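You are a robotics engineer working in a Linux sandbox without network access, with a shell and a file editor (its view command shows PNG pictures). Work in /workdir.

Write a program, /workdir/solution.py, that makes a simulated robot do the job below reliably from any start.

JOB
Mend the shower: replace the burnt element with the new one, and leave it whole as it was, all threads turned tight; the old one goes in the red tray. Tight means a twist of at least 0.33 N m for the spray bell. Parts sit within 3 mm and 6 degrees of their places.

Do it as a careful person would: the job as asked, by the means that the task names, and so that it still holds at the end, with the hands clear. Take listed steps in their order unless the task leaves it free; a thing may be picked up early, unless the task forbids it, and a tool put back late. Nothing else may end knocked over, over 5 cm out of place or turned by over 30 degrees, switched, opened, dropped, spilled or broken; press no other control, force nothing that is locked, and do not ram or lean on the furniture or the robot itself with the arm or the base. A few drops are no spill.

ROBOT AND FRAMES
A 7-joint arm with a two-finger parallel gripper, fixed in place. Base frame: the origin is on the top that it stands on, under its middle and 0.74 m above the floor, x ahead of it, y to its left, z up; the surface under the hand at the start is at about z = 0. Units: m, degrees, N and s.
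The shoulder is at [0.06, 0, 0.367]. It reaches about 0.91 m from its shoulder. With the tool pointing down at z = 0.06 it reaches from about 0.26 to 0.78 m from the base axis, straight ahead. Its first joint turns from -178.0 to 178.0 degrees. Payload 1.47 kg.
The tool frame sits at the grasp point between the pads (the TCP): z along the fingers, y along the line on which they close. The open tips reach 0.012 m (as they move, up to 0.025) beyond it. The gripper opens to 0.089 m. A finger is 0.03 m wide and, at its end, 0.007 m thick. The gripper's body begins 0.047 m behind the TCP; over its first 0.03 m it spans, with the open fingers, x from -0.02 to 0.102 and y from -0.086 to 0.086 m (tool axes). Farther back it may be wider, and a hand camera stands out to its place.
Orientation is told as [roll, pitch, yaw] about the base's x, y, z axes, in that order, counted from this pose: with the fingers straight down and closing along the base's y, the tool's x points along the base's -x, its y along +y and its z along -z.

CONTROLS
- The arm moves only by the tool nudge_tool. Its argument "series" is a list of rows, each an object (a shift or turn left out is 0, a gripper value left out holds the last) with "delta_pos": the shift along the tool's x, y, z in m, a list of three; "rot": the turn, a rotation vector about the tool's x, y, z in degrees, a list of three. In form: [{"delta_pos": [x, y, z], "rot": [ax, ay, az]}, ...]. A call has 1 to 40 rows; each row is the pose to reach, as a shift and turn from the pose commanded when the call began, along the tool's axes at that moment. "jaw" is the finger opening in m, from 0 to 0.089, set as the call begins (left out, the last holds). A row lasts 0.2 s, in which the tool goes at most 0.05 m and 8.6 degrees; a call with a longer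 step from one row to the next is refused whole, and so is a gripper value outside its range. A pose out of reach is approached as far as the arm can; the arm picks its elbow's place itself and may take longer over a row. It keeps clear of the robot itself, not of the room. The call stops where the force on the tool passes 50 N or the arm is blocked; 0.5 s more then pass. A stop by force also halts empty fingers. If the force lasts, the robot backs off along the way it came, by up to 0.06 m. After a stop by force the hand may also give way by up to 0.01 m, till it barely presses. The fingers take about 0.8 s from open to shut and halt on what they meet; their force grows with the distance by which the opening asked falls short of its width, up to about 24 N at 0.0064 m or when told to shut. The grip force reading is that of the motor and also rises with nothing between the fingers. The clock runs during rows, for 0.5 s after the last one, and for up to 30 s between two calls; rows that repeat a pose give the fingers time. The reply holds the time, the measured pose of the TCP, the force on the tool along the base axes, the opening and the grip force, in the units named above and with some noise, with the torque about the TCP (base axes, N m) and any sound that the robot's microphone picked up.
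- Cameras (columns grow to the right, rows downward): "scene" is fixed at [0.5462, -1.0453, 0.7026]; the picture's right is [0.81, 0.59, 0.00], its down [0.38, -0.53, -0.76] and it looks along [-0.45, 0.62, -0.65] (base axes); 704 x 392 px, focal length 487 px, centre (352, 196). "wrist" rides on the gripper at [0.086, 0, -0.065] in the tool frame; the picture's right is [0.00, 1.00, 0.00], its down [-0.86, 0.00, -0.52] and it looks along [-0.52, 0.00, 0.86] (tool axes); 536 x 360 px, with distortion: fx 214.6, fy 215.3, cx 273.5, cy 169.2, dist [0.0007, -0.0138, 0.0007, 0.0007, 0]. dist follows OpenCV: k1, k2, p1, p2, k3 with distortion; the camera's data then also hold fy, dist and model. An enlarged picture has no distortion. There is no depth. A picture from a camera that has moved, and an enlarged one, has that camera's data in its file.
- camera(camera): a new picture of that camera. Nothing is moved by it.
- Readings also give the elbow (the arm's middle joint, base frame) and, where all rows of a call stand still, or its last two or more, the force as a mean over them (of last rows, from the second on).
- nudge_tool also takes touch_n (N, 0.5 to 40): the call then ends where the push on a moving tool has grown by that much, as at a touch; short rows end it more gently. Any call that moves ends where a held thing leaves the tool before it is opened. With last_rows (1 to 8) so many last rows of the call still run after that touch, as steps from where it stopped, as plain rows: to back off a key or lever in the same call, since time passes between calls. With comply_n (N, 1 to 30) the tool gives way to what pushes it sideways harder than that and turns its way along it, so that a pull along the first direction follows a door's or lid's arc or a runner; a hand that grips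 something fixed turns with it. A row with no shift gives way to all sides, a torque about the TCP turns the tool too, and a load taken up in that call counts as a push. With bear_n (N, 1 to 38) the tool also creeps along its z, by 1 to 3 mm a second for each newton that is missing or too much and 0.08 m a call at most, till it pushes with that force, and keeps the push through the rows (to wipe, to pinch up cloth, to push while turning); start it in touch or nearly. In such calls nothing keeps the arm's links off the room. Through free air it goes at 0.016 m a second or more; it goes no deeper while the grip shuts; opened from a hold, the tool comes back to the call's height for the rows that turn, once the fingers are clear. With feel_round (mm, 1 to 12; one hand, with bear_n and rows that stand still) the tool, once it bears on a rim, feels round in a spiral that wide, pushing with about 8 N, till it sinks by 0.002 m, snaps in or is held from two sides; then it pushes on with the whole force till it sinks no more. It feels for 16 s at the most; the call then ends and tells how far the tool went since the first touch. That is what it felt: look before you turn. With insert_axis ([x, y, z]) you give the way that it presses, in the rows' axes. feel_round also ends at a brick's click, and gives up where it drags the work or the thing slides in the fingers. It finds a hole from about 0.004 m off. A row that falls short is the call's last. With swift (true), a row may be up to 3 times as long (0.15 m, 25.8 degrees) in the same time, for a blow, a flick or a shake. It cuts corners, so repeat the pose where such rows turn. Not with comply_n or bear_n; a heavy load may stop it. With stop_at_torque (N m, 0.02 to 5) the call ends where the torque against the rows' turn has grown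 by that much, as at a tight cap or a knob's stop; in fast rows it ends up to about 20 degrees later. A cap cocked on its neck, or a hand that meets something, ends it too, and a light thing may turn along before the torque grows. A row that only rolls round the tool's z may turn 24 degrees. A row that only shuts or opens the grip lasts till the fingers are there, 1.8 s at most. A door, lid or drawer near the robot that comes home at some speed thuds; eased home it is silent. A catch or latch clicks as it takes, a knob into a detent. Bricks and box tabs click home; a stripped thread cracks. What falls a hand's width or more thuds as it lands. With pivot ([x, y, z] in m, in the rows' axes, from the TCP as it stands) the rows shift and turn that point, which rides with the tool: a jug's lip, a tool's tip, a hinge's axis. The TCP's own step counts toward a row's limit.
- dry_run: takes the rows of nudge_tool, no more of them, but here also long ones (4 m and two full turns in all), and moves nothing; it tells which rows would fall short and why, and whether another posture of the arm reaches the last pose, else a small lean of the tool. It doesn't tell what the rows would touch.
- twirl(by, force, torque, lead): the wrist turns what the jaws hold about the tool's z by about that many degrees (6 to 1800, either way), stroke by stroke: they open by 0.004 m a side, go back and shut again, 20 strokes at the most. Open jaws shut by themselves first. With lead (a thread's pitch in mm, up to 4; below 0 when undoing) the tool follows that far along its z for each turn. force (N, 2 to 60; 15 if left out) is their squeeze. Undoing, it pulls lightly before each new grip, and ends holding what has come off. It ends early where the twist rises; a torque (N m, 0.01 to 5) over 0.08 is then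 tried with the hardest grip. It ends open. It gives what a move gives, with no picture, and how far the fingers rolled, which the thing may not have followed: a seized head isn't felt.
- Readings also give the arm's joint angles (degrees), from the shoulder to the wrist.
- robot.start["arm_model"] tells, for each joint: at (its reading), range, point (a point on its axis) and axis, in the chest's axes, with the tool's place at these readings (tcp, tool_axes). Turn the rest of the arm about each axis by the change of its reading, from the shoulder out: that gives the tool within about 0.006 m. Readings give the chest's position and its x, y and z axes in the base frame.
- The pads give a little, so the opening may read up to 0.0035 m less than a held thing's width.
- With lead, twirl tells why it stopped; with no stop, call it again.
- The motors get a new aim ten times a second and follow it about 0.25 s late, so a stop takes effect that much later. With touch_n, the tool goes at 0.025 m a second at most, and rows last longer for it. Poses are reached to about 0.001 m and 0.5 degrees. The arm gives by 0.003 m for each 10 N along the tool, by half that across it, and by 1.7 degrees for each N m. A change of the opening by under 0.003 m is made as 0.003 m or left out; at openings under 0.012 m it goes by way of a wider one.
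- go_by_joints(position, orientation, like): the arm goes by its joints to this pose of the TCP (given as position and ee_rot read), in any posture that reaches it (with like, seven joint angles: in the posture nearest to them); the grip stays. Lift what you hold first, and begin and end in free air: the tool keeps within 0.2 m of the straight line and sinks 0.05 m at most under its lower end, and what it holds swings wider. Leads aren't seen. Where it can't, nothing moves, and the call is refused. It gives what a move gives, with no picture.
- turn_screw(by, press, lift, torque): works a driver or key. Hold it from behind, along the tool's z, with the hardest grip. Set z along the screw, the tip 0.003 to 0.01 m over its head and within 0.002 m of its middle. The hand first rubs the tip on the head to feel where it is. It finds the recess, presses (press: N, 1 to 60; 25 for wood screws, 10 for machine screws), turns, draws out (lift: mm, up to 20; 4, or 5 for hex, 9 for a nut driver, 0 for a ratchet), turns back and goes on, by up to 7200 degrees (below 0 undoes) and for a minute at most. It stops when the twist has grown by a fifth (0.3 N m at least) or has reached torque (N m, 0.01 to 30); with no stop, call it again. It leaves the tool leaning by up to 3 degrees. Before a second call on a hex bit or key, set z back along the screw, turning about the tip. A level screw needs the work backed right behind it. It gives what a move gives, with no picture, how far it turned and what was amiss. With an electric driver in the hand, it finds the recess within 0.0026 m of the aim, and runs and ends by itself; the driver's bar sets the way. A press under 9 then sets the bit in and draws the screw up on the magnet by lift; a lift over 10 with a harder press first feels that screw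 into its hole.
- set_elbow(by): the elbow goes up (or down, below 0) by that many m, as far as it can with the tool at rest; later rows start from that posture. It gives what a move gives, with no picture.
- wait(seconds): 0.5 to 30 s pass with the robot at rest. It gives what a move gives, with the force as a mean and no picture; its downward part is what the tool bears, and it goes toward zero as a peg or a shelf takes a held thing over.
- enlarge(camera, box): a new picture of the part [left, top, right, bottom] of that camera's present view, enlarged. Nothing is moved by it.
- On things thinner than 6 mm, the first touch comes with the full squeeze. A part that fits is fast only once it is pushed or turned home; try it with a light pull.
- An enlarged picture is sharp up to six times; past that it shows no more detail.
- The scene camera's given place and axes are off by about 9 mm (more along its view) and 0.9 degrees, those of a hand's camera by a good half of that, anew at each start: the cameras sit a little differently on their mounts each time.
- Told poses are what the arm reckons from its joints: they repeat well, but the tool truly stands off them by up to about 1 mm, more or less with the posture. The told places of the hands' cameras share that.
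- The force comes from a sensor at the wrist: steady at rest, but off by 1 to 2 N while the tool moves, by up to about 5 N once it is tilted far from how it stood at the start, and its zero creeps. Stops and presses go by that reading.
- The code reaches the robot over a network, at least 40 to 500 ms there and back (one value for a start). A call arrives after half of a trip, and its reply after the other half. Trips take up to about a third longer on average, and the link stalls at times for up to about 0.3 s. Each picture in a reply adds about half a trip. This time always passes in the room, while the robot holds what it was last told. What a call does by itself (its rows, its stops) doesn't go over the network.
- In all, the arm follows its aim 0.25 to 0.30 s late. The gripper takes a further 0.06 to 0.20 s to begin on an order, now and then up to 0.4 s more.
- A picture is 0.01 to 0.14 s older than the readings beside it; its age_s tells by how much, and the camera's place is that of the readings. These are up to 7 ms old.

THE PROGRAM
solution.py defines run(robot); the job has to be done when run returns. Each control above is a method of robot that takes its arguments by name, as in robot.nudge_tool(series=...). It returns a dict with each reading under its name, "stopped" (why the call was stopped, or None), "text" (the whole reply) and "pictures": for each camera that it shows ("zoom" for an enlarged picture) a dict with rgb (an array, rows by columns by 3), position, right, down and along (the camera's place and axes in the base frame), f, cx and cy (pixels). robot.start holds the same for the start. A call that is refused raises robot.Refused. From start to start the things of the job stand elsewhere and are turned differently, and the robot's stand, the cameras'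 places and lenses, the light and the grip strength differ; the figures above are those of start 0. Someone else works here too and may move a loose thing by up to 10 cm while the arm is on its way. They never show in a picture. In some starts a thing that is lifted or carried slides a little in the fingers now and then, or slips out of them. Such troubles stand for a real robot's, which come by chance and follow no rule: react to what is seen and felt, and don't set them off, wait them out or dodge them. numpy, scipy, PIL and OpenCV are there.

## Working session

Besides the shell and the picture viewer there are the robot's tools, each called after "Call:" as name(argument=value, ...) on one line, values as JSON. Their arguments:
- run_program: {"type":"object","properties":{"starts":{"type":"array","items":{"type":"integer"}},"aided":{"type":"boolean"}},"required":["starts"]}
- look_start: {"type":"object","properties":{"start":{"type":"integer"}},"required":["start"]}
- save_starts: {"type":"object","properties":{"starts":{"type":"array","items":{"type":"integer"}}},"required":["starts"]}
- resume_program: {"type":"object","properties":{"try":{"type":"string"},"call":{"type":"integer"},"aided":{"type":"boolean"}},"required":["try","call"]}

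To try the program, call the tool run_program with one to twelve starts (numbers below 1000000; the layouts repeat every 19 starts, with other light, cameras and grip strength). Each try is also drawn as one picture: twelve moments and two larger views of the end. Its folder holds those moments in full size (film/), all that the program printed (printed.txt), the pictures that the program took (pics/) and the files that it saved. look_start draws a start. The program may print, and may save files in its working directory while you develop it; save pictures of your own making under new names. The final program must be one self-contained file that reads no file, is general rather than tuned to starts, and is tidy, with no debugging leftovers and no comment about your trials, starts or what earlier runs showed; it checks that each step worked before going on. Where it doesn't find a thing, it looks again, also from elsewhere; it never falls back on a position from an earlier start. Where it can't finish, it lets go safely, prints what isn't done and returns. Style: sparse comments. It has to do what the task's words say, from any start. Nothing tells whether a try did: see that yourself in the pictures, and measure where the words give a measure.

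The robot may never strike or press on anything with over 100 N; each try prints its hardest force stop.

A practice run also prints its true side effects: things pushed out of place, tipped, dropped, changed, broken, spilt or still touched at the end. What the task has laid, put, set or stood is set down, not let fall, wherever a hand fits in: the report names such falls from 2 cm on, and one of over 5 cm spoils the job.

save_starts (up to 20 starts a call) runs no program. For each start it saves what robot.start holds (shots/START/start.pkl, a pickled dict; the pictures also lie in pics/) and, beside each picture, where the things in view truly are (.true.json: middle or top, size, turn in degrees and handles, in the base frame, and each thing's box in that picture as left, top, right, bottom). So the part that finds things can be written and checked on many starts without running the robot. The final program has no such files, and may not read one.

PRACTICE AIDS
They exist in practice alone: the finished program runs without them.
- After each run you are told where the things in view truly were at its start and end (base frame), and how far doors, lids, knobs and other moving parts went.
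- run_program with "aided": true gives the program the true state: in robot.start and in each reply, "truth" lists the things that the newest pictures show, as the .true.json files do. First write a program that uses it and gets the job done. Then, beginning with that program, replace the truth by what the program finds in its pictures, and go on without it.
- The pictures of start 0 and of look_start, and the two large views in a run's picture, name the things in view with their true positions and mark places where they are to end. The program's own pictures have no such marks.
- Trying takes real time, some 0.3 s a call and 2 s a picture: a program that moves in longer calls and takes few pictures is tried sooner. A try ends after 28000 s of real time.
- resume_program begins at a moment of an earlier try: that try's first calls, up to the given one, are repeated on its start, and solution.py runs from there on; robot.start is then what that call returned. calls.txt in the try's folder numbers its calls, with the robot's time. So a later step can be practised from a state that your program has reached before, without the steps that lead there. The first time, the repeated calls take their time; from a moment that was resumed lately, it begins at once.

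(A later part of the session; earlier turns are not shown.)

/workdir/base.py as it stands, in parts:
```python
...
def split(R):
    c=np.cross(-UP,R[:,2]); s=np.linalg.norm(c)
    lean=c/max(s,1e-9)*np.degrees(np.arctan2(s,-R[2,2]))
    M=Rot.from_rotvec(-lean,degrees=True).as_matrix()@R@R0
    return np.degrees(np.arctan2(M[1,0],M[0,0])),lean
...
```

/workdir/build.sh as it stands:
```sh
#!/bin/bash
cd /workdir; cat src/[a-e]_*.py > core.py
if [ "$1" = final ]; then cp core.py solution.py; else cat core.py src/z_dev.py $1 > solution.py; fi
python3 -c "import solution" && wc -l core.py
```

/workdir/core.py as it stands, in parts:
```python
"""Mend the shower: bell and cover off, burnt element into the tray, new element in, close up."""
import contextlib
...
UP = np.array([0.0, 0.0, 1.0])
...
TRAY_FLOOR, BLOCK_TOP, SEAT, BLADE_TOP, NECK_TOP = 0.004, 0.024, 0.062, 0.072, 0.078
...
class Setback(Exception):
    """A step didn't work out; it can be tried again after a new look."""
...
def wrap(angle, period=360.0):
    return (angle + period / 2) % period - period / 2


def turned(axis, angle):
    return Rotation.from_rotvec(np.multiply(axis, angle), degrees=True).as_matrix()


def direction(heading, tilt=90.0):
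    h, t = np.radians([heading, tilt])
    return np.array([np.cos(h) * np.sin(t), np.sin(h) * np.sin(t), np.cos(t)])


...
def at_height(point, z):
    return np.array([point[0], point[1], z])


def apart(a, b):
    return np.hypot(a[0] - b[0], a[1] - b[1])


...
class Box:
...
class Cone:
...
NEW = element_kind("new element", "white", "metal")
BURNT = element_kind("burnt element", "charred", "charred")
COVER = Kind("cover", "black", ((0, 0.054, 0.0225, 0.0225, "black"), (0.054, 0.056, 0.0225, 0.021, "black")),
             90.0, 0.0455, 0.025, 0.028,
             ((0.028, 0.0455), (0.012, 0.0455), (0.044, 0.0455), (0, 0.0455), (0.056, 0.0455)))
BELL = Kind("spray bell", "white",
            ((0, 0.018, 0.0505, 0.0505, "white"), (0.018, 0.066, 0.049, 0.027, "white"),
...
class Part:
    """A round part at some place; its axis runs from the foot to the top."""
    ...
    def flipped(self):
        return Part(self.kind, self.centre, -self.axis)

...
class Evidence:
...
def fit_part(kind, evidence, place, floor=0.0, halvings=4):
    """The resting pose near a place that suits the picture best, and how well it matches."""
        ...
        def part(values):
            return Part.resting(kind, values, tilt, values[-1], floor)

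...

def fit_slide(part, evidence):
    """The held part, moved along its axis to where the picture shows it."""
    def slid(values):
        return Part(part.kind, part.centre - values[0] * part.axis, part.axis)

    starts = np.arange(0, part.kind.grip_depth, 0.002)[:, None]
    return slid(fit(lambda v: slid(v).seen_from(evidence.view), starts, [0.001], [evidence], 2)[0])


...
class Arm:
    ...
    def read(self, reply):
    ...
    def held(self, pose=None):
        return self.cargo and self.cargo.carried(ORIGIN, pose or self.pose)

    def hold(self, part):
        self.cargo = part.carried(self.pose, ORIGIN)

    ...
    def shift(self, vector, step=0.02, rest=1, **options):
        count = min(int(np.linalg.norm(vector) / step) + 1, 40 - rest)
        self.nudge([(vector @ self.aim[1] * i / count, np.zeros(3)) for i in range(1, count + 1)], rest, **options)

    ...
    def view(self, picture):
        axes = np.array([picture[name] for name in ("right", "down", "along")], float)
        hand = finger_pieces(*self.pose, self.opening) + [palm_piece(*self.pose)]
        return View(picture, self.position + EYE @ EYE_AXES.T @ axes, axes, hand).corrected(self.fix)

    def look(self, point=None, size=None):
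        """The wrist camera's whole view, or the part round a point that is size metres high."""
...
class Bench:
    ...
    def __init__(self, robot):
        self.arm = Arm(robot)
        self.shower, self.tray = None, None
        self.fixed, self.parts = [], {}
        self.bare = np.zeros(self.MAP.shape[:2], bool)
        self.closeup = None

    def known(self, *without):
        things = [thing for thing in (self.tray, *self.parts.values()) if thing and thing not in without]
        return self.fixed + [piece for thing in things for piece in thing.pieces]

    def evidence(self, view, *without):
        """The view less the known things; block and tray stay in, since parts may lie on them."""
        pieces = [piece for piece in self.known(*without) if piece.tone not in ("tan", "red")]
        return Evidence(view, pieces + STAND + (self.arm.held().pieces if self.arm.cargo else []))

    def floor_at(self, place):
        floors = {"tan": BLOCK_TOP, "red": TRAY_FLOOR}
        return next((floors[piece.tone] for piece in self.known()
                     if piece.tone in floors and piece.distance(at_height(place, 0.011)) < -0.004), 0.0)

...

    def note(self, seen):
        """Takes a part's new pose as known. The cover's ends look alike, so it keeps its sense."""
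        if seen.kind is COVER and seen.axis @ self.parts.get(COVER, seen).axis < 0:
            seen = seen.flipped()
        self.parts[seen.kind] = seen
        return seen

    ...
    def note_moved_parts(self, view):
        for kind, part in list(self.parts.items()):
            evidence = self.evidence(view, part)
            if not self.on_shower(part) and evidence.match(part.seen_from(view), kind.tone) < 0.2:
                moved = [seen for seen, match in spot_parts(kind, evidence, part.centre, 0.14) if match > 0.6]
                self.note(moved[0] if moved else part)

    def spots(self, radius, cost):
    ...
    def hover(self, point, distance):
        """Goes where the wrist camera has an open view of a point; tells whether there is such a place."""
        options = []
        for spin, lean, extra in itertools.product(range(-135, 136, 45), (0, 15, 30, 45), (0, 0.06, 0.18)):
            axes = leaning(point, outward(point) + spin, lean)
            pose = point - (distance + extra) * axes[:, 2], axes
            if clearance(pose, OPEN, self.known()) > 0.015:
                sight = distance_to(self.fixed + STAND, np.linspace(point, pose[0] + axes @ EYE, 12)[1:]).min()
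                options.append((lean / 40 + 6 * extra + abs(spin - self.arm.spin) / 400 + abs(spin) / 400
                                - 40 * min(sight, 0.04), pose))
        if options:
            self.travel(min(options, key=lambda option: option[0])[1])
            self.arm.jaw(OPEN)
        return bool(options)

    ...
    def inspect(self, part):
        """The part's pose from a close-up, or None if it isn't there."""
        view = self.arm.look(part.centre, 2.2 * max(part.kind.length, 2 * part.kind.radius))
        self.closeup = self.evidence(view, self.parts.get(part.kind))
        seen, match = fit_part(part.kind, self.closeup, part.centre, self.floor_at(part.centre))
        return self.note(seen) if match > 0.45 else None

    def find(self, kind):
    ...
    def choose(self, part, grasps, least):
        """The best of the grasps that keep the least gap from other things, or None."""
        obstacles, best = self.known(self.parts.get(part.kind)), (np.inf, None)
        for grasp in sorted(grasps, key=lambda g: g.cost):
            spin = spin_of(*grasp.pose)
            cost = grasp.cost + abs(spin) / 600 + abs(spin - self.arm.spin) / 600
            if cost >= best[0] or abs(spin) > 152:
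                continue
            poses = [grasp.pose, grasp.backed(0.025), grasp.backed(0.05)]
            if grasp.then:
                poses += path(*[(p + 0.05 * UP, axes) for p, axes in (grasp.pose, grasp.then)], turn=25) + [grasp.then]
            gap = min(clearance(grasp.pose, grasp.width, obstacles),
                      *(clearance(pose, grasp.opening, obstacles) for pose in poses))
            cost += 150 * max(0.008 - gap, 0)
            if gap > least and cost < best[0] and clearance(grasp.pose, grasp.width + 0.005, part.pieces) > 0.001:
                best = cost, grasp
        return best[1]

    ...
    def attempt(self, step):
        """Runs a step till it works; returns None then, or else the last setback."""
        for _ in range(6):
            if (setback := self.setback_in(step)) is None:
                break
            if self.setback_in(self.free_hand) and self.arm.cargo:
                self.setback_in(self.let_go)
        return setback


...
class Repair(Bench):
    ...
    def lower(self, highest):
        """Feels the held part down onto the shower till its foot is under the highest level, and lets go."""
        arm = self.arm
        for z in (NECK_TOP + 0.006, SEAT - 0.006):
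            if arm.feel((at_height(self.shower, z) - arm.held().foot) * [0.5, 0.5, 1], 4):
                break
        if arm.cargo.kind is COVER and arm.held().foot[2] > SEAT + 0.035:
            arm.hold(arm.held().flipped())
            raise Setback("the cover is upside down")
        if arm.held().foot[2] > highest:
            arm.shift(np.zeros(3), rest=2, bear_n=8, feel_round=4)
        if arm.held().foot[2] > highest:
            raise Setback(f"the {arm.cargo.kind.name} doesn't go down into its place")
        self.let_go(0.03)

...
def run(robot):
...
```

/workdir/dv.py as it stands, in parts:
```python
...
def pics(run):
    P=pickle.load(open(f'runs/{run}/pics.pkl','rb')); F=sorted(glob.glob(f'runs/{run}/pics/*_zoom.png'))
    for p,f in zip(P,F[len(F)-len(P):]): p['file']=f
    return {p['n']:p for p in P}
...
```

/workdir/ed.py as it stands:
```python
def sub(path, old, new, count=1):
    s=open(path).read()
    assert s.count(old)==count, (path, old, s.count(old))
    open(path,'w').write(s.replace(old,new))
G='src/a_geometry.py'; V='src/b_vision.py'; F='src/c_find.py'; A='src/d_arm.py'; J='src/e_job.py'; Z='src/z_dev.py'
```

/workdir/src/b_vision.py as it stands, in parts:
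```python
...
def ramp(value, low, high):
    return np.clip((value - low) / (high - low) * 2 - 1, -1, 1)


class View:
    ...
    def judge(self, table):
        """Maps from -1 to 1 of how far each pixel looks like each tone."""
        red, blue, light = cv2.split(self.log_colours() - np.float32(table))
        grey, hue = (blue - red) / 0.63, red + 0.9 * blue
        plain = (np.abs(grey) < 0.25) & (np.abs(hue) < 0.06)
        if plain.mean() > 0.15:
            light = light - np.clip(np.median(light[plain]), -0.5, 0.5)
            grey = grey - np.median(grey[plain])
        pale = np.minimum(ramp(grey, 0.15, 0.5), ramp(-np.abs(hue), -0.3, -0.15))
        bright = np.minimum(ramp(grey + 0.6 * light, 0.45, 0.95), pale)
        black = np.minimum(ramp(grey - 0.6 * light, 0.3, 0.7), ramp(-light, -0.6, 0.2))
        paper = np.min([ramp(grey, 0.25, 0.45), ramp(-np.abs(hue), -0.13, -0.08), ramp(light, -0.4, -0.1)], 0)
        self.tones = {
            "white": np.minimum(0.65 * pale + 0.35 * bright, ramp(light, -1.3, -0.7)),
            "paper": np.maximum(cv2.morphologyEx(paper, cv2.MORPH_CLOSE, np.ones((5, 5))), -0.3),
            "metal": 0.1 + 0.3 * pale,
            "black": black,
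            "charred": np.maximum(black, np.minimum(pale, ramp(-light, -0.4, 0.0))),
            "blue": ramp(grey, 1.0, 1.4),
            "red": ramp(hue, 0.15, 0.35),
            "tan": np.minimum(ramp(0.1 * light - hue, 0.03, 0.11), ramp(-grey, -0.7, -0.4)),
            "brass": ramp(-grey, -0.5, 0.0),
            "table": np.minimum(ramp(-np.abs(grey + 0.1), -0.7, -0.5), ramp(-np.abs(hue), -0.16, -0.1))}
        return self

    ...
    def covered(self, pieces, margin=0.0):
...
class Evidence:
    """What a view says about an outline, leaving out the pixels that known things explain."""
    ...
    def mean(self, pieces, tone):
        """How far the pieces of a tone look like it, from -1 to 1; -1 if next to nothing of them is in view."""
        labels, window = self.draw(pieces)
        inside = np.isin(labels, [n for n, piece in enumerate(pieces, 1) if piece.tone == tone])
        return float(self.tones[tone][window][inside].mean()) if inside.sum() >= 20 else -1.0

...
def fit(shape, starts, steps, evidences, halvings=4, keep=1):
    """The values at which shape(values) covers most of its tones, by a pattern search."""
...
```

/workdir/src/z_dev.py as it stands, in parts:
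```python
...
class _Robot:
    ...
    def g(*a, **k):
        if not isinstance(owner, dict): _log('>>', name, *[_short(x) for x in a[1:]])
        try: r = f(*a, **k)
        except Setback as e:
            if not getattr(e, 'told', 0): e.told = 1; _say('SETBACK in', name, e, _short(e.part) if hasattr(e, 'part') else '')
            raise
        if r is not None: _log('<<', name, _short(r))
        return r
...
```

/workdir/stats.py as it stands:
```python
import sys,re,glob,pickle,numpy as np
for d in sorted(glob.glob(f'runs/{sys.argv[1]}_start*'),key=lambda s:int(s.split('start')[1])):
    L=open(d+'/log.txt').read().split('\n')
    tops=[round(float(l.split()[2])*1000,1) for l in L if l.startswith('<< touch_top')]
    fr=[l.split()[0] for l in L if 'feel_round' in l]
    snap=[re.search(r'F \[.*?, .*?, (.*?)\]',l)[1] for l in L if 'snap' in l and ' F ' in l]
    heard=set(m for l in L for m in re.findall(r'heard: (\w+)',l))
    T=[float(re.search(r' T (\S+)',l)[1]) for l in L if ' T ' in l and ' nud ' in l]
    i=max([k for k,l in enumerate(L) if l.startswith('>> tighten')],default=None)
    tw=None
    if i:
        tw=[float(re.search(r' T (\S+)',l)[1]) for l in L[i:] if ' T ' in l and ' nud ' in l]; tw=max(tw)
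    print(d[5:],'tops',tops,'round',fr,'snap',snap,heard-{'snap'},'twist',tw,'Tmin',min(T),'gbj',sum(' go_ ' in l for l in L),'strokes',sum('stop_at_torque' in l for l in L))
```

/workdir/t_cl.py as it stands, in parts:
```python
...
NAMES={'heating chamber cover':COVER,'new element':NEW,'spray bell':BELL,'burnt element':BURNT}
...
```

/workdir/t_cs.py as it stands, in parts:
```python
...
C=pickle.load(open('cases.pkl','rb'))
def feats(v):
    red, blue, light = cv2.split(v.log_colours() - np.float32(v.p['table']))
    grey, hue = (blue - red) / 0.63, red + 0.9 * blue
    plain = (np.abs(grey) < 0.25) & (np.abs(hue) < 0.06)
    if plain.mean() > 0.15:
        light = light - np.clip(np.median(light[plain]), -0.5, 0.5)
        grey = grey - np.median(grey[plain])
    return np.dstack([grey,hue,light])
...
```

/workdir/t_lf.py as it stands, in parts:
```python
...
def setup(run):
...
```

View /workdir/v/a.png

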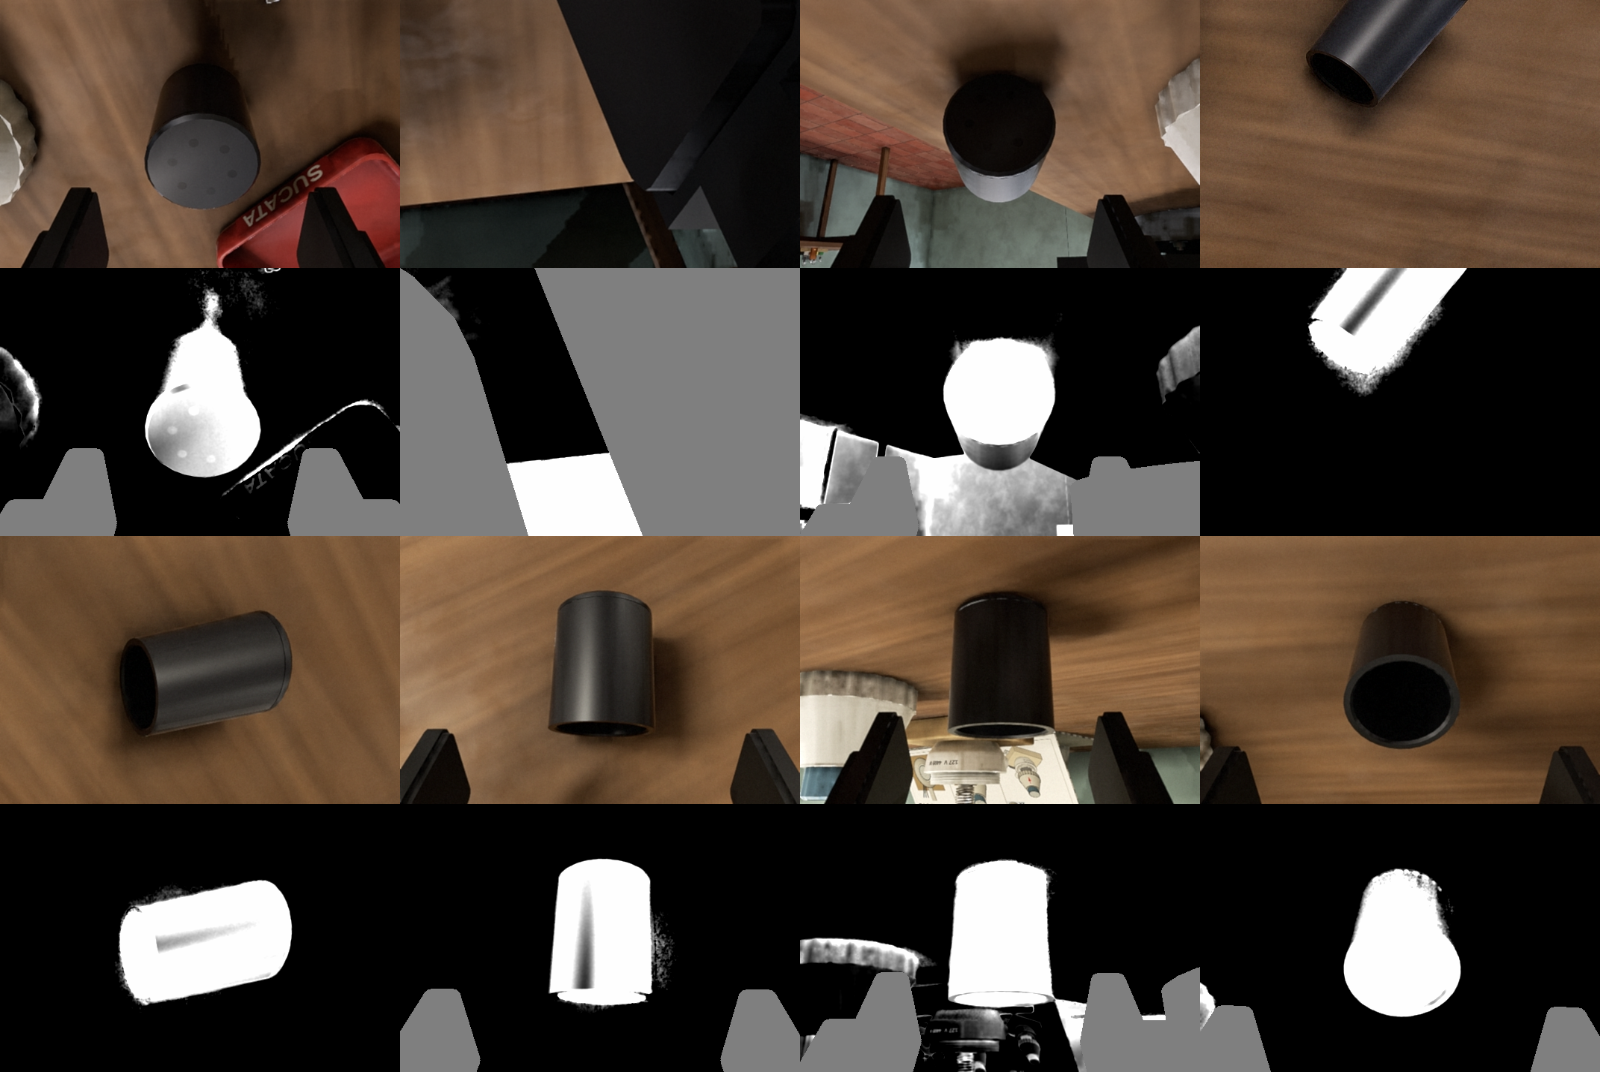

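```bash
cd /workdir && cat > t_ce.py <<'EOF'
from t_cs import *
def ev(i):
    x=C[i]; v=view(x['run'],x['n'],x['P']); f=feats(v); e=Evidence(v,x['known']); t=x['t']
    p,m=fit_part(COVER,e,x['guess'],0 if t['centre'][2]<0.05 else t['foot_top_z'][0])
    ax=direction(t['yaw'],t['tilt'])
    if p.axis@ax<0: p=p.flipped()
    to=v.position-p.centre
    closed=to@p.axis>0
    end=p.top if closed else p.foot; n=p.axis*(1 if closed else -1)
    w=v.position-end; face=w@n/np.linalg.norm(w)
    inner=v.covered([Cone(end,n,0,0.0001,0.015,0.015)])
    return (x['run'],x['n'],t['tilt'],bool(closed),round(face,2),round(float(np.median(f[inner][:,2])),2) if inner.any() else 0,round(float(np.median(f[inner][:,0])),2) if inner.any() else 0,round(m,2),round(abs(p.axis@ax),2))
from multiprocessing import Pool
idx=[i for i,x in enumerate(C) if x['kind']=='cover' and apart(x['guess'],x['t']['centre'])<0.015]
R=Pool(2).map(ev,idx); pickle.dump(R,open('ce.pkl','wb'))
for name,sel in (('standing closed',lambda r:r[2]<30),('standing open',lambda r:r[2]>150)):
    a=[r for r in R if sel(r) and r[4]>0.3]; print(name,len(a),np.percentile([r[5] for r in a],[0,1,5,50,95,100]))
for c in (True,False):
    print('lying closed' if c else 'lying open',sorted([(r[4],r[5]) for r in R if 30<r[2]<150 and r[3]==c and r[4]>0.1]))
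EOF
python3 t_ce.py | sed 's/np.float64//g'
```

```text
standing closed 249 [-1.09   -1.0404 -0.98   -0.8    -0.204   0.17  ]
standing open 34 [-2.8    -2.7736 -2.694  -2.44   -2.283  -2.27  ]
lying closed [((0.13), -1.42), ((0.14), -2.53), ((0.14), -0.0), ((0.15), -0.82), ((0.16), -1.26), ((0.16), -1.07), ((0.17), -1.25), ((0.17), -1.24), ((0.17), -1.18), ((0.19), -1.89), ((0.24), -2.36), ((0.26), -1.01), ((0.27), -1.0), ((0.41), -1.31), ((0.42), -1.91), ((0.42), -1.23), ((0.42), -1.17), ((0.43), -1.48), ((0.43), -1.47)]
lying open [((0.11), -1.7), ((0.12), -2.4), ((0.13), -0.99), ((0.14), -2.37), ((0.14), -1.18), ((0.14), -1.14), ((0.15), -2.45), ((0.15), -2.27), ((0.16), -2.29), ((0.16), -1.57), ((0.16), -1.0), ((0.17), -1.49), ((0.18), -1.54), ((0.19), -1.26), ((0.24), -1.32), ((0.27), -1.32), ((0.28), -1.16), ((0.28), -0.93), ((0.3), -2.1), ((0.3), -2.03), ((0.33), -2.42), ((0.4), -2.55), ((0.4), -1.22), ((0.41), -2.63), ((0.41), -1.06), ((0.42), -1.65), ((0.42), -1.56), ((0.42), -1.55), ((0.43), -2.3), ((0.43), -2.08), ((0.43), -1.93), ((0.71), -1.84), ((0.91), -2.74), ((0.92), -2.64), ((0.92), -2.58)]
```

```bash
cd /workdir && cat > t_cw.py <<'EOF'
from t_cs import *
rows=[]
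for k,tone,N in (('new element','white',12),('spray bell','white',5),('burnt element','charred',3)):
    c=sorted([x for x in C if x['kind']==k and apart(x['guess'],x['t']['centre'])<0.015],key=lambda x:x['fit'][3])
    seen={}
    for x in c:
        if seen.get(x['run'],0)>=2 or sum(seen.values())>=N: continue
        seen[x['run']]=seen.get(x['run'],0)+1
        v=view(x['run'],x['n'],x['P']); e=Evidence(v,x['known'])
        a=cv2.resize(bgr(v),(300,200)); cv2.putText(a,'%s:%d %.2f'%(x['run'],x['n'],x['fit'][3]),(3,14),0,.5,(0,255,255))
        rows.append(np.vstack([a,cv2.resize(g(e.tones[tone]),(300,200))]))
k=5
rows+=[rows[0]*0]*(-len(rows)%k)
cv2.imwrite('v/a.png',np.vstack([np.hstack(rows[i:i+k]) for i in range(0,len(rows),k)]))
EOF
python3 t_cw.py
```

```text
(no output)
```

View /workdir/v/a.png

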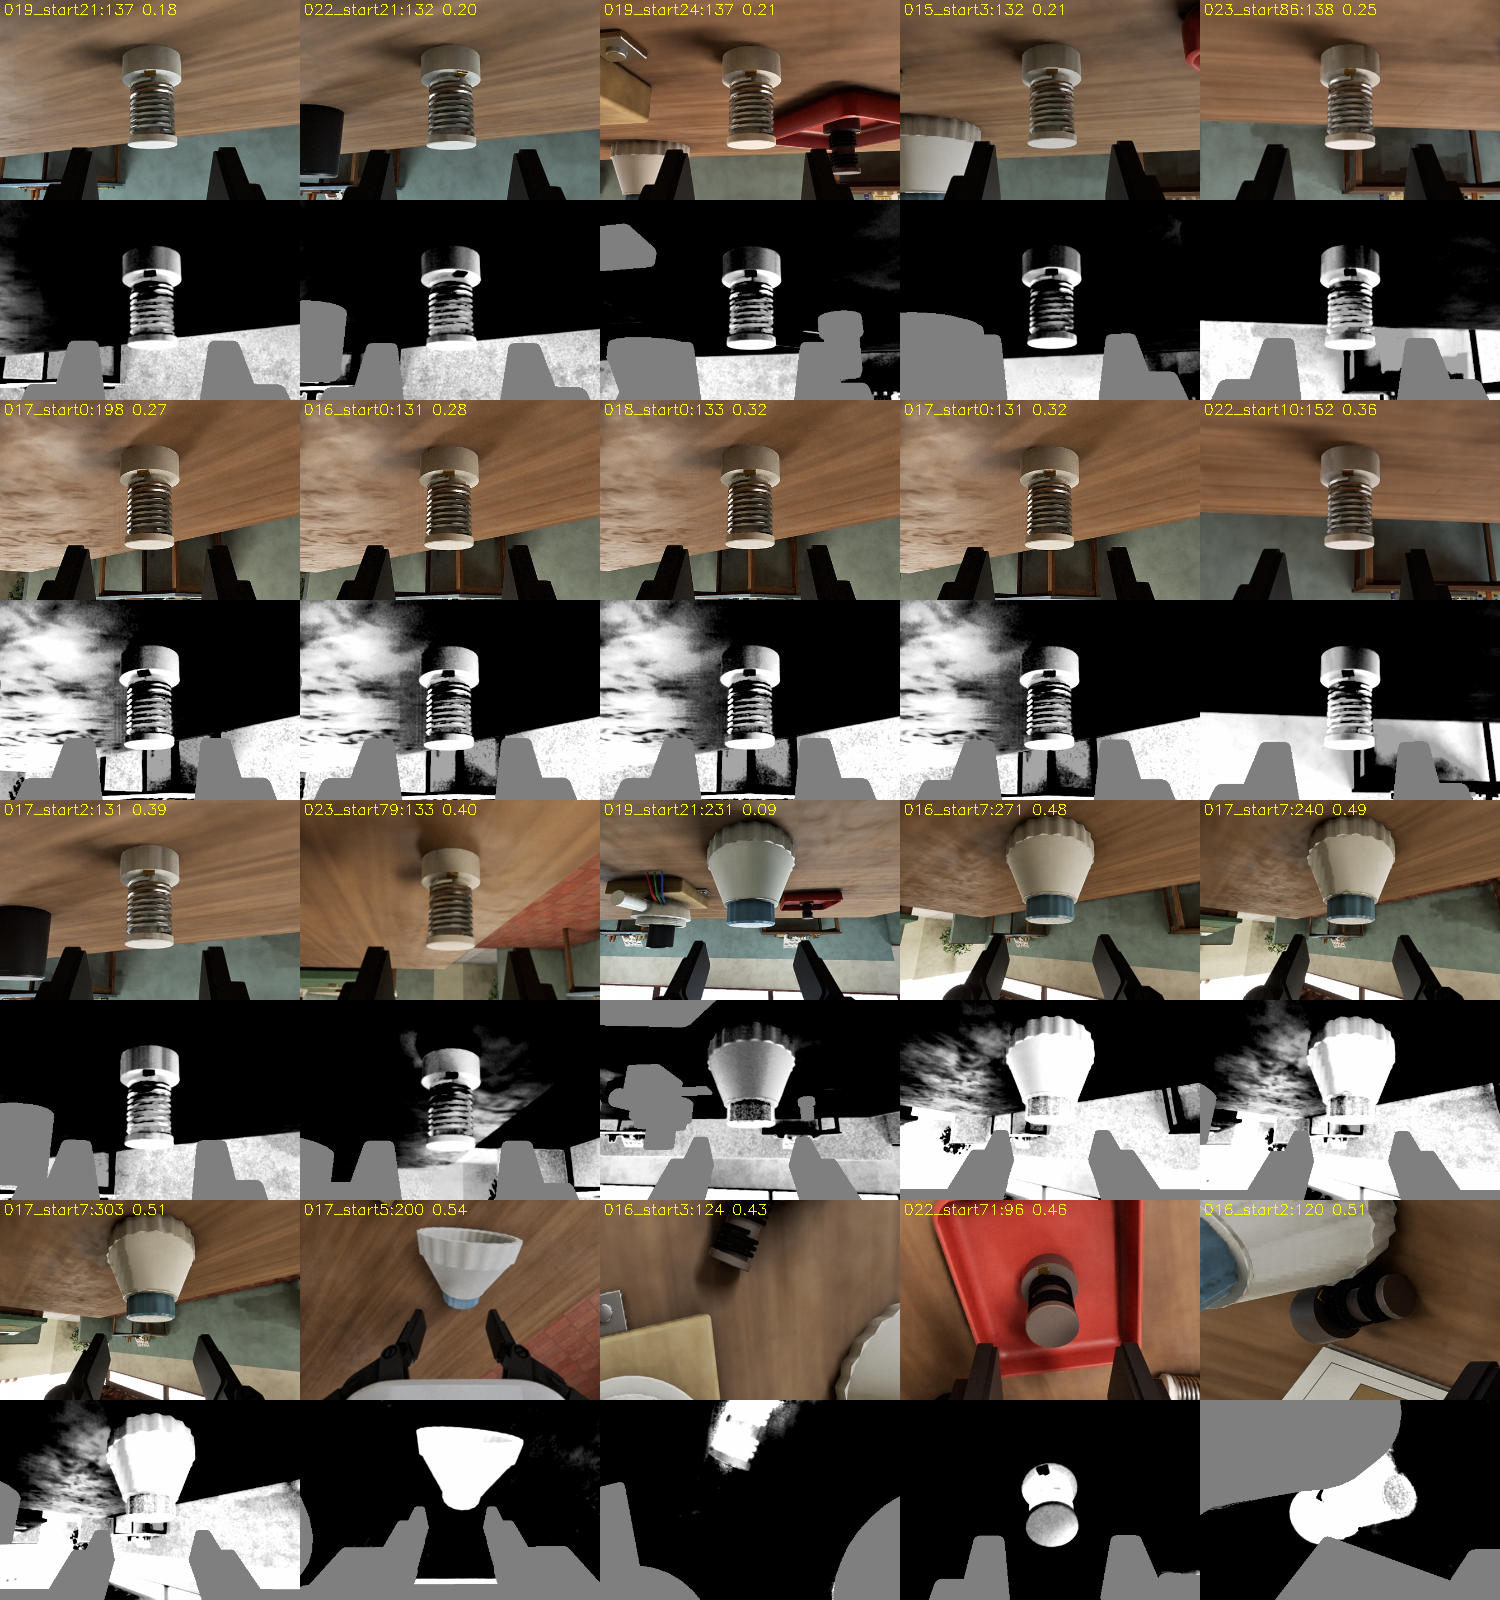

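```bash
cd /workdir && python3 - <<'EOF'
from ed import *
sub(V,'''            "black": black,
''','''            "black": black,
            "hollow": ramp(-light, 1.4, 2.0),
''')
sub(F,'''def fit_slide(part, evidence):''','''def right_way_up(cover, evidence):
    """A standing cover that is seen from above shows whether its open end is up."""
    cover_up = cover if cover.tilt < 90 else cover.flipped()
    sight = evidence.view.position - cover_up.top
    if cover_up.tilt > 30 or sight[2] < 0.4 * np.linalg.norm(sight):
        return cover
    hollow = evidence.mean([Cone(cover_up.top, UP, 0, 0, 0.015, 0.015, "hollow")], "hollow") > 0
    return cover_up.flipped() if hollow else cover_up


def fit_slide(part, evidence):''')
sub(J,'''        view = self.arm.look(part.centre, 2.2 * max(part.kind.length, 2 * part.kind.radius))
        self.closeup = self.evidence(view, self.parts.get(part.kind))
        seen, match = fit_part(part.kind, self.closeup, part.centre, self.floor_at(part.centre))
        return self.note(seen) if match > 0.45 else None
''','''        kind, believed = part.kind, self.parts.get(part.kind)
        self.closeup = self.evidence(self.arm.look(part.centre, 2.2 * max(kind.length, 2 * kind.radius)), believed)
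        seen, match = fit_part(kind, self.closeup, part.centre, self.floor_at(part.centre))
        expected = believed and apart(seen.centre, believed.centre) < 0.008 and abs(seen.axis @ believed.axis) > 0.9
        return self.note(seen, self.closeup) if match > (0.3 if expected else 0.5) else None
''')
sub(J,'''    def note(self, seen):
        """Takes a part's new pose as known. The cover's ends look alike, so it keeps its sense."""
        if seen.kind is COVER and seen.axis @ self.parts.get(COVER, seen).axis < 0:
            seen = seen.flipped()
''','''    def note(self, seen, evidence):
        """Takes a part's new pose as known. The cover's outline doesn't tell its ends apart."""
        if seen.kind is COVER:
            seen = right_way_up(seen if seen.axis @ self.parts[COVER].axis > 0 else seen.flipped(), evidence)
''')
sub(J,'''                self.note(moved[0] if moved else part)
''','''                if moved:
                    self.note(moved[0], evidence)
''')
sub(J,'''        if arm.cargo.kind is COVER and arm.held().foot[2] > SEAT + 0.035:
            arm.hold(arm.held().flipped())
            raise Setback("the cover is upside down")
        if arm.held().foot[2] > highest:
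            arm.shift(''','''        if highest < arm.held().foot[2] < SEAT + 0.03:
            arm.shift(''')
sub(J,"abs(spin - self.arm.spin) / 400 + abs(spin) / 400","abs(spin - self.arm.spin) / 400 + abs(spin - self.side) / 300")
sub(J,"grasp.cost + abs(spin) / 600 + abs(spin - self.arm.spin) / 600","grasp.cost + abs(spin - self.side) / 450 + abs(spin - self.arm.spin) / 600")
sub(J,'''        self.closeup = None
''','''        self.closeup = None
        self.side = 0
''')
sub(J,'''        """Runs a step till it works; returns None then, or else the last setback."""
        for _ in range(6):
''','''        """Runs a step till it works, coming at things from other sides; returns the last setback if it doesn't."""
        for side in (0, 0, 70, -70, 0, 120, -120, 0, 70, -70):
            self.side = side
''')
EOF
./build.sh; cat > t_cb2.py <<'EOF'
from t_cs import *
def ev(i):
    x=C[i]; v=view(x['run'],x['n'],x['P']); out={}
    ch=v.tones['charred']; G,H,L=cv2.split(feats(v))
    for k,t in (('now',ch),('black',v.tones['black']),('x',np.maximum(ch,np.minimum(ramp(G-L,.3,.7),ramp(-L,.6,1.0))))):
        v.tones['charred']=t; e=Evidence(v,x['known'])
        p,m=fit_part(BURNT,e,x['guess'],max(x['t']['foot_top_z'][0],0) if x['t']['tilt']==0 else 0)
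        out[k]=(m,apart(p.centre,x['t']['centre'])*1000,abs(wrap(p.tilt-x['t']['tilt'],180)))
    return out
from multiprocessing import Pool
idx=[i for i,x in enumerate(C) if x['kind']=='burnt element' and apart(x['guess'],x['t']['centre'])<0.015]
R=Pool(2).map(ev,idx)
for k in R[0]:
    a=np.array([r[k] for r in R]); print(k,'match',np.percentile(a[:,0],[0,2,5,10,25,50]).round(2),'err',np.percentile(a[:,1],[50,90,98,100]).round(1),'tilt wrong',(a[:,2]>30).sum())
EOF
python3 t_cb2.py
```

```text
1529 core.py
now match [0.43 0.61 0.65 0.67 0.77 0.81] err [2.2 3.7 4.5 4.7] tilt wrong 0
black match [0.42 0.59 0.63 0.64 0.68 0.72] err [2.4 3.7 4.7 4.9] tilt wrong 0
x match [0.47 0.54 0.59 0.71 0.79 0.84] err [ 1.1  1.9  2.8 14.1] tilt wrong 0
```

Call:
run_program(starts=[79,86,91,75,83,84,85,87,89,90,92,93], aided=true)

```text
start 79: the program ran to its end; ended at 529 s after 266 calls; force stops 0; side effects: none; picture: runs/024_start79/film.png
truly, at the start (base frame, m): new element middle [0.4, -0.458, 0.015], turned -123.0 degrees; spray bell middle [0.29, -0.346, 0.105], turned -45.0 degrees; scrap tray top [0.468, -0.585, 0.004], turned -14.0 degrees; shower leaflet middle [0.413, -0.154, 0.133], turned -53.0 degrees
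truly, at the end (base frame, m): spray bell middle [0.29, -0.346, 0.106], turned 167.0 degrees; burnt element middle [0.47, -0.588, 0.028], turned -45.0 degrees; scrap tray top [0.468, -0.585, 0.004], turned -14.0 degrees; shower leaflet middle [0.413, -0.154, 0.133], turned -53.0 degrees; red tray middle [0.468, -0.585, 0.011], turned -14.0 degrees
[95s c52] SETBACK in take_off the spray bell slipped out of the fingers <spray bell [ 289.9 -347.5  132.8] t0 h83>
The shower is mended.

start 86: the program ran to its end; ended at 583 s after 276 calls; force stops 0; side effects: none; picture: runs/024_start86/film.png
truly, at the start (base frame, m): new element middle [0.526, 0.347, 0.015], turned 17.0 degrees; spray bell middle [0.573, 0.276, 0.105], turned -135.0 degrees; scrap tray top [0.401, 0.106, 0.004], turned 164.0 degrees
truly, at the end (base frame, m): spray bell middle [0.573, 0.276, 0.106], turned 26.0 degrees; burnt element middle [0.403, 0.106, 0.028], turned -135.0 degrees; scrap tray top [0.401, 0.106, 0.004], turned 164.0 degrees; shower leaflet middle [0.704, 0.048, 0.133], turned -143.0 degrees; red tray middle [0.401, 0.106, 0.011], turned 164.0 degrees
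[271s c127] SETBACK in take the new element slipped out of the fingers <new element [420.8 460.2  44.8] t96 h142>
[426s c212] SETBACK in take the spray bell slipped out of the fingers <spray bell [361.3 340.1  72.9] t0 h138>
The shower is mended.

start 91: the program ran to its end; ended at 466 s after 248 calls; force stops 0; side effects: none; picture: runs/024_start91/film.png
truly, at the start (base frame, m): new element middle [0.308, -0.47, 0.015], turned -58.0 degrees; spray bell middle [0.219, -0.417, 0.105], turned -45.0 degrees; scrap tray top [0.373, -0.574, 0.004], turned 43.0 degrees; shower leaflet middle [0.47, -0.315, 0.133], turned -33.0 degrees
truly, at the end (base frame, m): spray bell middle [0.219, -0.417, 0.106], turned -137.0 degrees; burnt element middle [0.372, -0.574, 0.028], turned -45.0 degrees; scrap tray top [0.373, -0.574, 0.004], turned 43.0 degrees; shower leaflet middle [0.47, -0.315, 0.133], turned -33.0 degrees; red tray middle [0.373, -0.574, 0.011], turned 43.0 degrees
The shower is mended.

start 75: the program ran to its end; ended at 520 s after 247 calls; force stops 0; side effects: none; picture: runs/024_start75/film.png
truly, at the start (base frame, m): new element middle [0.337, -0.564, 0.015], turned 170.0 degrees; spray bell middle [0.29, -0.346, 0.105], turned -45.0 degrees; scrap tray top [0.454, -0.45, 0.004], turned 4.0 degrees
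truly, at the end (base frame, m): spray bell middle [0.29, -0.346, 0.106], turned -143.0 degrees; burnt element middle [0.455, -0.45, 0.028], turned -46.0 degrees; scrap tray top [0.454, -0.45, 0.004], turned 4.0 degrees; red tray middle [0.454, -0.45, 0.011], turned 4.0 degrees; shower leaflet middle [0.586, -0.244, 0.133], turned -38.0 degrees
The shower is mended.

start 83: the program ran to its end; ended at 523 s after 259 calls; force stops 0; side effects: none; picture: runs/024_start83/film.png
truly, at the start (base frame, m): new element middle [0.419, -0.535, 0.015], turned 103.0 degrees; spray bell middle [0.29, -0.488, 0.105], turned -45.0 degrees; scrap tray top [0.594, -0.615, 0.004], turned -52.0 degrees; shower leaflet middle [0.452, -0.289, 0.133], turned -61.0 degrees
truly, at the end (base frame, m): spray bell middle [0.29, -0.488, 0.106], turned -134.0 degrees; burnt element middle [0.608, -0.627, 0.028], turned -48.0 degrees; scrap tray top [0.594, -0.615, 0.004], turned -52.0 degrees; shower leaflet middle [0.452, -0.289, 0.133], turned -61.0 degrees; red tray middle [0.594, -0.615, 0.011], turned -52.0 degrees
[370s c193] SETBACK in take the spray bell is no longer where it was seen 
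The shower is mended.

start 84: the program ran to its end; ended at 567 s after 248 calls; force stops 0; side effects: none; picture: runs/024_start84/film.png
truly, at the start (base frame, m): new element middle [0.731, -0.331, 0.015], turned -2.0 degrees; spray bell middle [0.45, -0.24, 0.105], turned 0.0 degrees; scrap tray top [0.723, -0.224, 0.004], turned -18.0 degrees
truly, at the end (base frame, m): spray bell middle [0.45, -0.24, 0.106], turned -97.0 degrees; burnt element middle [0.723, -0.225, 0.028], turned 0.0 degrees; scrap tray top [0.723, -0.224, 0.004], turned -18.0 degrees; shower leaflet middle [0.542, 0.033, 0.133], turned 16.0 degrees; red tray middle [0.723, -0.224, 0.011], turned -18.0 degrees
The shower is mended.

start 85: the program ran to its end; ended at 547 s after 261 calls; force stops 0; side effects: none; picture: runs/024_start85/film.png
truly, at the start (base frame, m): new element middle [0.222, -0.548, 0.015], turned -123.0 degrees; spray bell middle [0.29, -0.417, 0.105], turned -45.0 degrees; scrap tray top [0.382, -0.621, 0.004], turned -85.0 degrees
truly, at the end (base frame, m): spray bell middle [0.29, -0.417, 0.106], turned -124.0 degrees; burnt element middle [0.383, -0.62, 0.028], turned -48.0 degrees; scrap tray top [0.382, -0.621, 0.004], turned -85.0 degrees; shower leaflet middle [0.474, -0.23, 0.133], turned -42.0 degrees; red tray middle [0.382, -0.621, 0.011], turned -85.0 degrees
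[391s c195] SETBACK in take the spray bell slipped out of the fingers <spray bell [  80.  -460.    73.6] t0 h92>
The shower is mended.

start 87: the program ran to its end; ended at 550 s after 248 calls; force stops 0; side effects: none; picture: runs/024_start87/film.png
truly, at the start (base frame, m): new element middle [0.284, -0.458, 0.015], turned -135.0 degrees; spray bell middle [0.219, -0.346, 0.105], turned -45.0 degrees; scrap tray top [0.442, -0.495, 0.004], turned -36.0 degrees; shower leaflet middle [0.423, -0.195, 0.133], turned -39.0 degrees
truly, at the end (base frame, m): spray bell middle [0.219, -0.346, 0.106], turned -133.0 degrees; burnt element middle [0.443, -0.495, 0.028], turned -45.0 degrees; scrap tray top [0.442, -0.495, 0.004], turned -36.0 degrees; shower leaflet middle [0.423, -0.195, 0.133], turned -39.0 degrees; red tray middle [0.442, -0.495, 0.011], turned -36.0 degrees
The shower is mended.

start 89: the program ran to its end; ended at 532 s after 250 calls; force stops 0; side effects: none; picture: runs/024_start89/film.png
truly, at the start (base frame, m): new element middle [0.302, -0.571, 0.015], turned 149.0 degrees; spray bell middle [0.184, -0.382, 0.105], turned -45.0 degrees; scrap tray top [0.403, -0.628, 0.004], turned -36.0 degrees
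truly, at the end (base frame, m): spray bell middle [0.184, -0.382, 0.106], turned 155.0 degrees; burnt element middle [0.407, -0.629, 0.028], turned -41.0 degrees; scrap tray top [0.403, -0.628, 0.004], turned -36.0 degrees; shower leaflet middle [0.439, -0.289, 0.133], turned -44.0 degrees; red tray middle [0.403, -0.628, 0.011], turned -36.0 degrees
The shower is mended.

start 90: the program ran to its end; ended at 506 s after 260 calls; force stops 0; side effects: none; picture: runs/024_start90/film.png
truly, at the start (base frame, m): new element middle [0.277, -0.517, 0.015], turned 26.0 degrees; spray bell middle [0.255, -0.382, 0.105], turned -45.0 degrees; scrap tray top [0.414, -0.548, 0.004], turned -54.0 degrees
truly, at the end (base frame, m): spray bell middle [0.255, -0.382, 0.106], turned -130.0 degrees; burnt element middle [0.413, -0.548, 0.028], turned -49.0 degrees; scrap tray top [0.414, -0.548, 0.004], turned -54.0 degrees; red tray middle [0.414, -0.548, 0.011], turned -54.0 degrees; shower leaflet middle [0.552, -0.261, 0.133], turned -29.0 degrees
[360s c195] SETBACK in carry_over the spray bell slipped out of the fingers <spray bell [ 101.6 -500.2  187.5] t0 h64>
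The shower is mended.

start 92: the program ran to its end; ended at 525 s after 253 calls; force stops 0; side effects: none; picture: runs/024_start92/film.png
truly, at the start (base frame, m): new element middle [0.657, -0.197, 0.015], turned 107.0 degrees; spray bell middle [0.5, -0.24, 0.105], turned 0.0 degrees; scrap tray top [0.821, -0.168, 0.004], turned -24.0 degrees; shower leaflet middle [0.571, 0.021, 0.133], turned -2.0 degrees
truly, at the end (base frame, m): spray bell middle [0.5, -0.24, 0.106], turned -93.0 degrees; burnt element middle [0.833, -0.169, 0.028], turned 5.0 degrees; scrap tray top [0.821, -0.168, 0.004], turned -24.0 degrees; shower leaflet middle [0.571, 0.021, 0.133], turned -2.0 degrees; red tray middle [0.821, -0.168, 0.011], turned -24.0 degrees
The shower is mended.

start 93: the program ran to its end; ended at 574 s after 254 calls; force stops 0; side effects: none; picture: runs/024_start93/film.png
truly, at the start (base frame, m): new element middle [0.344, -0.505, 0.015], turned -156.0 degrees; spray bell middle [0.148, -0.417, 0.105], turned -45.0 degrees; scrap tray top [0.245, -0.599, 0.004], turned -26.0 degrees; shower leaflet middle [0.337, -0.268, 0.133], turned -41.0 degrees
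truly, at the end (base frame, m): spray bell middle [0.148, -0.417, 0.106], turned 150.0 degrees; burnt element middle [0.245, -0.599, 0.028], turned -45.0 degrees; scrap tray top [0.245, -0.599, 0.004], turned -26.0 degrees; shower leaflet middle [0.337, -0.268, 0.133], turned -41.0 degrees; red tray middle [0.245, -0.599, 0.011], turned -26.0 degrees
[229s c103] SETBACK in take the new element is no longer where it was seen 
The shower is mended.
```

```bash
cd /workdir && cat > t_mg.py <<'EOF'
from t_cl import *
def mg(run):
    P=pics(run); sh,views,known,T,bh=setup(run); L=open(f'runs/{run}/log.txt').read(); s=run[4:]
    for m in re.finditer(r'(\d+) enlarge.*\n<< blade_heading (.*)',L):
        v=view(run,int(m[1]),P); e=Evidence(v)
        def blade(values):
            axes = turned(UP, values[2])
            return [Box(at_height(values, 0), axes, [(-0.007, 0.007), (-0.0021, 0.0021), (SEAT, 0.070)], "brass"),
                Box(at_height(values, 0), axes, [(-0.007, 0.007), (-0.001, 0.001), (SEAT, BLADE_TOP)], "brass")]
        values, _ = fit(blade, [[*sh[:2], h] for h in range(0,180,15)], [0.0008, 0.0008, 6], [e])
        s+=' blade %.2f d%.1f'%(e.match(blade(values),'brass'),wrap(values[2]-bh,90))
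    s+=' tabs'
    for m in re.finditer(r'(\d+) enlarge.*\n<< fit_(?:part|slide) \(?<new element \[(.*?)\] t0 .*\n(?:<<.*\n)*?<< tab_heading (.*)',L):
        v=view(run,int(m[1]),P); e=Evidence(v); el=Part(NEW,np.array(m[2].split(),float)/1000); h=float(m[3])
        axes=turned(UP,h)
        tabs = [Box(el.foot, axes, [(side * 0.0112, side * 0.0145), (-0.0024, 0.0024), (0.0135, 0.0142)], "brass") for side in (-1, 1)]+[Cone(el.foot, el.axis, 0.0165, NEW.length, 0.012, 0.0128)]
        t=P[int(m[1])]['truth'].get('new element',{'yaw':np.nan})
        s+=' %.2f(%+.0f)'%(e.mean(tabs,'brass'),wrap(h-t['yaw'],180))
    s+=' slide'
    for m in re.finditer(r'(\d+) enlarge.*\n<< fit_slide <(.*?) \[(.*?)\]',L):
        t=P[int(m[1])]['truth'].get([k for k,v in NAMES.items() if v.name==m[2]][0])
        s+=' %+.0f'%(float(m[3].split()[2])-t['centre'][2]*1000) if t else ' ?'
    s+=' tray %.2f'%sorted(map(float,re.findall(r'<< spot_tray \(<.*>,(.*)\)',L)[3:]))[0]
    return s
from multiprocessing import Pool
runs=[d[5:] for d in sorted(sum([glob.glob('runs/'+a) for a in sys.argv[1:]],[]))]
print('\n'.join(Pool(2).map(mg,runs)))
EOF
python3 t_mg.py '022*' '023*' '024*'; python3 stats.py 024 | cut -c1-150; grep -c leant runs/02[34]*/log.txt | grep -v ":0"
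```

```text
start10 blade 0.82 d-3.0 tabs 0.82(-1) slide +0 -20 +1 tray 0.56
start12 blade 0.95 d-0.8 tabs 0.98(-0) slide -0 -0 +1 tray 0.64
start21 blade 0.87 d0.0 tabs 1.00(+1) slide -2 +0 -1 tray 0.63
start24 blade 0.94 d0.2 tabs 1.00(+1) slide -1 -1 -0 tray 0.71
start64 blade 0.82 d-0.8 tabs 1.00(+1) slide +0 -1 +0 tray 0.48
start65 blade 0.91 d-0.5 tabs 1.00(+0) slide +0 -1 -0 tray 0.63
start66 blade 0.79 d-3.8 tabs 0.98(-1) slide +0 -1 -1 tray 0.66
start68 blade 0.84 d-0.8 tabs 0.94(+1) slide -0 -1 +0 tray 0.67
start70 blade 0.94 d-0.8 tabs 1.00(-0) slide -1 -0 -1 tray 0.58
start71 blade 0.84 d-1.5 tabs 1.00(+0) slide -2 -2 -0 tray 0.66
start72 blade 0.84 d-0.2 tabs 0.98(-1) slide -0 -1 +2 tray 0.66
start73 blade 0.85 d-2.0 tabs 0.83(-1) slide +0 -1 -0 tray 0.50
start74 blade 0.96 d-0.8 tabs 0.93(-1) slide -0 -2 -0 tray 0.59
start75 blade 0.85 d-1.5 tabs 0.86(-3) slide +0 +0 -1 +0 tray 0.59
start76 blade 0.82 d-0.5 tabs 1.00(+2) slide -0 -1 -0 tray 0.65
start77 blade 0.90 d-0.8 tabs 0.81(-2) slide -0 -0 +0 tray 0.64
start78 blade 0.84 d-0.2 tabs 1.00(+1) slide -0 -0 +0 tray 0.68
start79 blade 0.84 d-1.0 tabs 1.00(-1) slide -2 tray 0.58
start80 blade 0.95 d-1.2 tabs 1.00(-1) slide -1 -0 -2 tray 0.69
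start81 blade 0.84 d-1.5 tabs 0.96(-1) slide -1 -0 -0 tray 0.65
start82 blade 0.82 d-3.0 tabs 1.00(-2) slide -0 -1 -0 tray 0.68
start86 blade 0.79 d-4.2 tabs 0.78(-2) slide -1 -1 tray 0.53
start88 blade 0.95 d-1.0 tabs 1.00(+1) slide -1 -0 -0 tray 0.68
start91 blade 0.90 d-0.5 tabs 0.98(+0) slide -1 -1 -0 -1 +2 tray 0.64
start75 blade 0.85 d-2.2 tabs 1.00(+1) slide -1 +0 -1 tray 0.65
start79 blade 0.85 d-1.0 tabs 1.00(-0) slide -2 -0 -0 tray 0.58
start83 blade 0.80 d-3.0 tabs 0.96(-1) slide -0 -1 -1 tray 0.50
start84 blade 0.95 d0.5 tabs 0.95(+0) slide +0 -0 +1 tray 0.59
start85 blade 0.80 d-4.5 tabs 0.98(+1) slide -0 -1 -0 tray 0.69
start86 blade 0.79 d-4.2 tabs 1.00(-1) slide -0 +0 +2 tray 0.56
start87 blade 0.82 d-1.8 tabs 0.96(-2) slide +0 -1 -1 tray 0.60
start89 blade 0.95 d-0.5 tabs 1.00(-1) slide -1 +0 -0 tray 0.58
start90 blade 0.83 d-1.0 tabs 1.00(-1) slide -0 -1 -0 tray 0.63
start91 blade 0.91 d-0.8 tabs 1.00(+1) slide +1 -0 +1 tray 0.62
start92 blade 0.93 d-0.5 tabs 0.96(-1) slide -1 -0 -1 tray 0.50
start93 blade 0.96 d-2.0 tabs 1.00(+0) slide -0 -0 +0 tray 0.64
024_start75 tops [0.3, 0.0, 0.4, 1.5, 0.1, -0.1, 9.4, 0.5] round [] snap ['18.85'] {'pop'} twist 0.49 Tmin -0.2 gbj 0 strokes 4
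024_start79 tops [0.5, 9.5, 0.1, 0.4, 0.4, 0.5, 0.0, 9.5, 0.4] round ['161'] snap ['7.29'] {'pop'} twist 0.5 Tmin -0.21 gbj 0 strokes 4
024_start83 tops [0.5, -0.1, 0.3, 1.5, 0.3, -0.2, 9.6, 0.6] round [] snap ['17.04'] {'pop'} twist 0.47 Tmin -0.16 gbj 0 strokes 4
024_start84 tops [1.0, 0.3, 0.8, 1.8, 0.5, 0.4, 9.7, 0.9] round [] snap ['15.19'] {'pop'} twist 0.49 Tmin -0.15 gbj 0 strokes 4
024_start85 tops [0.2, -0.2, 0.2, 1.4, 0.1, -0.1, 9.4, 0.4] round [] snap ['18.56'] {'pop'} twist 0.48 Tmin -0.14 gbj 0 strokes 4
024_start86 tops [0.9, 0.4, 0.7, 1.7, 0.6, 0.2, 9.7, 0.9] round [] snap ['17.11'] {'pop'} twist 0.46 Tmin -0.22 gbj 0 strokes 4
024_start87 tops [0.3, 0.1, 0.3, 1.5, 0.4, -0.1, 9.7, 0.4] round [] snap ['17.29'] {'pop'} twist 0.49 Tmin -0.18 gbj 0 strokes 4
024_start89 tops [0.4, -0.2, 0.4, 1.5, 0.2, -0.1, 9.6, 0.6] round [] snap ['15.86'] {'pop'} twist 0.47 Tmin -0.16 gbj 0 strokes 4
024_start90 tops [0.5, 0.0, 0.3, 1.4, 0.3, 0.0, 9.4, 0.6] round [] snap ['19.05'] {'pop'} twist 0.52 Tmin -0.2 gbj 0 strokes 4
024_start91 tops [0.5, 0.1, 0.2, 1.3, 0.2, 0.0, 9.5, 0.6] round [] snap ['18.96'] {'pop'} twist 0.48 Tmin -0.21 gbj 0 strokes 4
024_start92 tops [0.6, -0.1, 0.3, 1.4, 0.3, 0.1, 9.4, 0.8] round ['153'] snap ['17.71'] {'pop'} twist 0.49 Tmin -0.16 gbj 1 strokes 4
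024_start93 tops [0.2, -0.2, 0.0, 1.2, 0.2, -0.1, 9.1, 0.5] round [] snap ['15.89'] {'pop'} twist 0.52 Tmin -0.17 gbj 0 strokes 4
```

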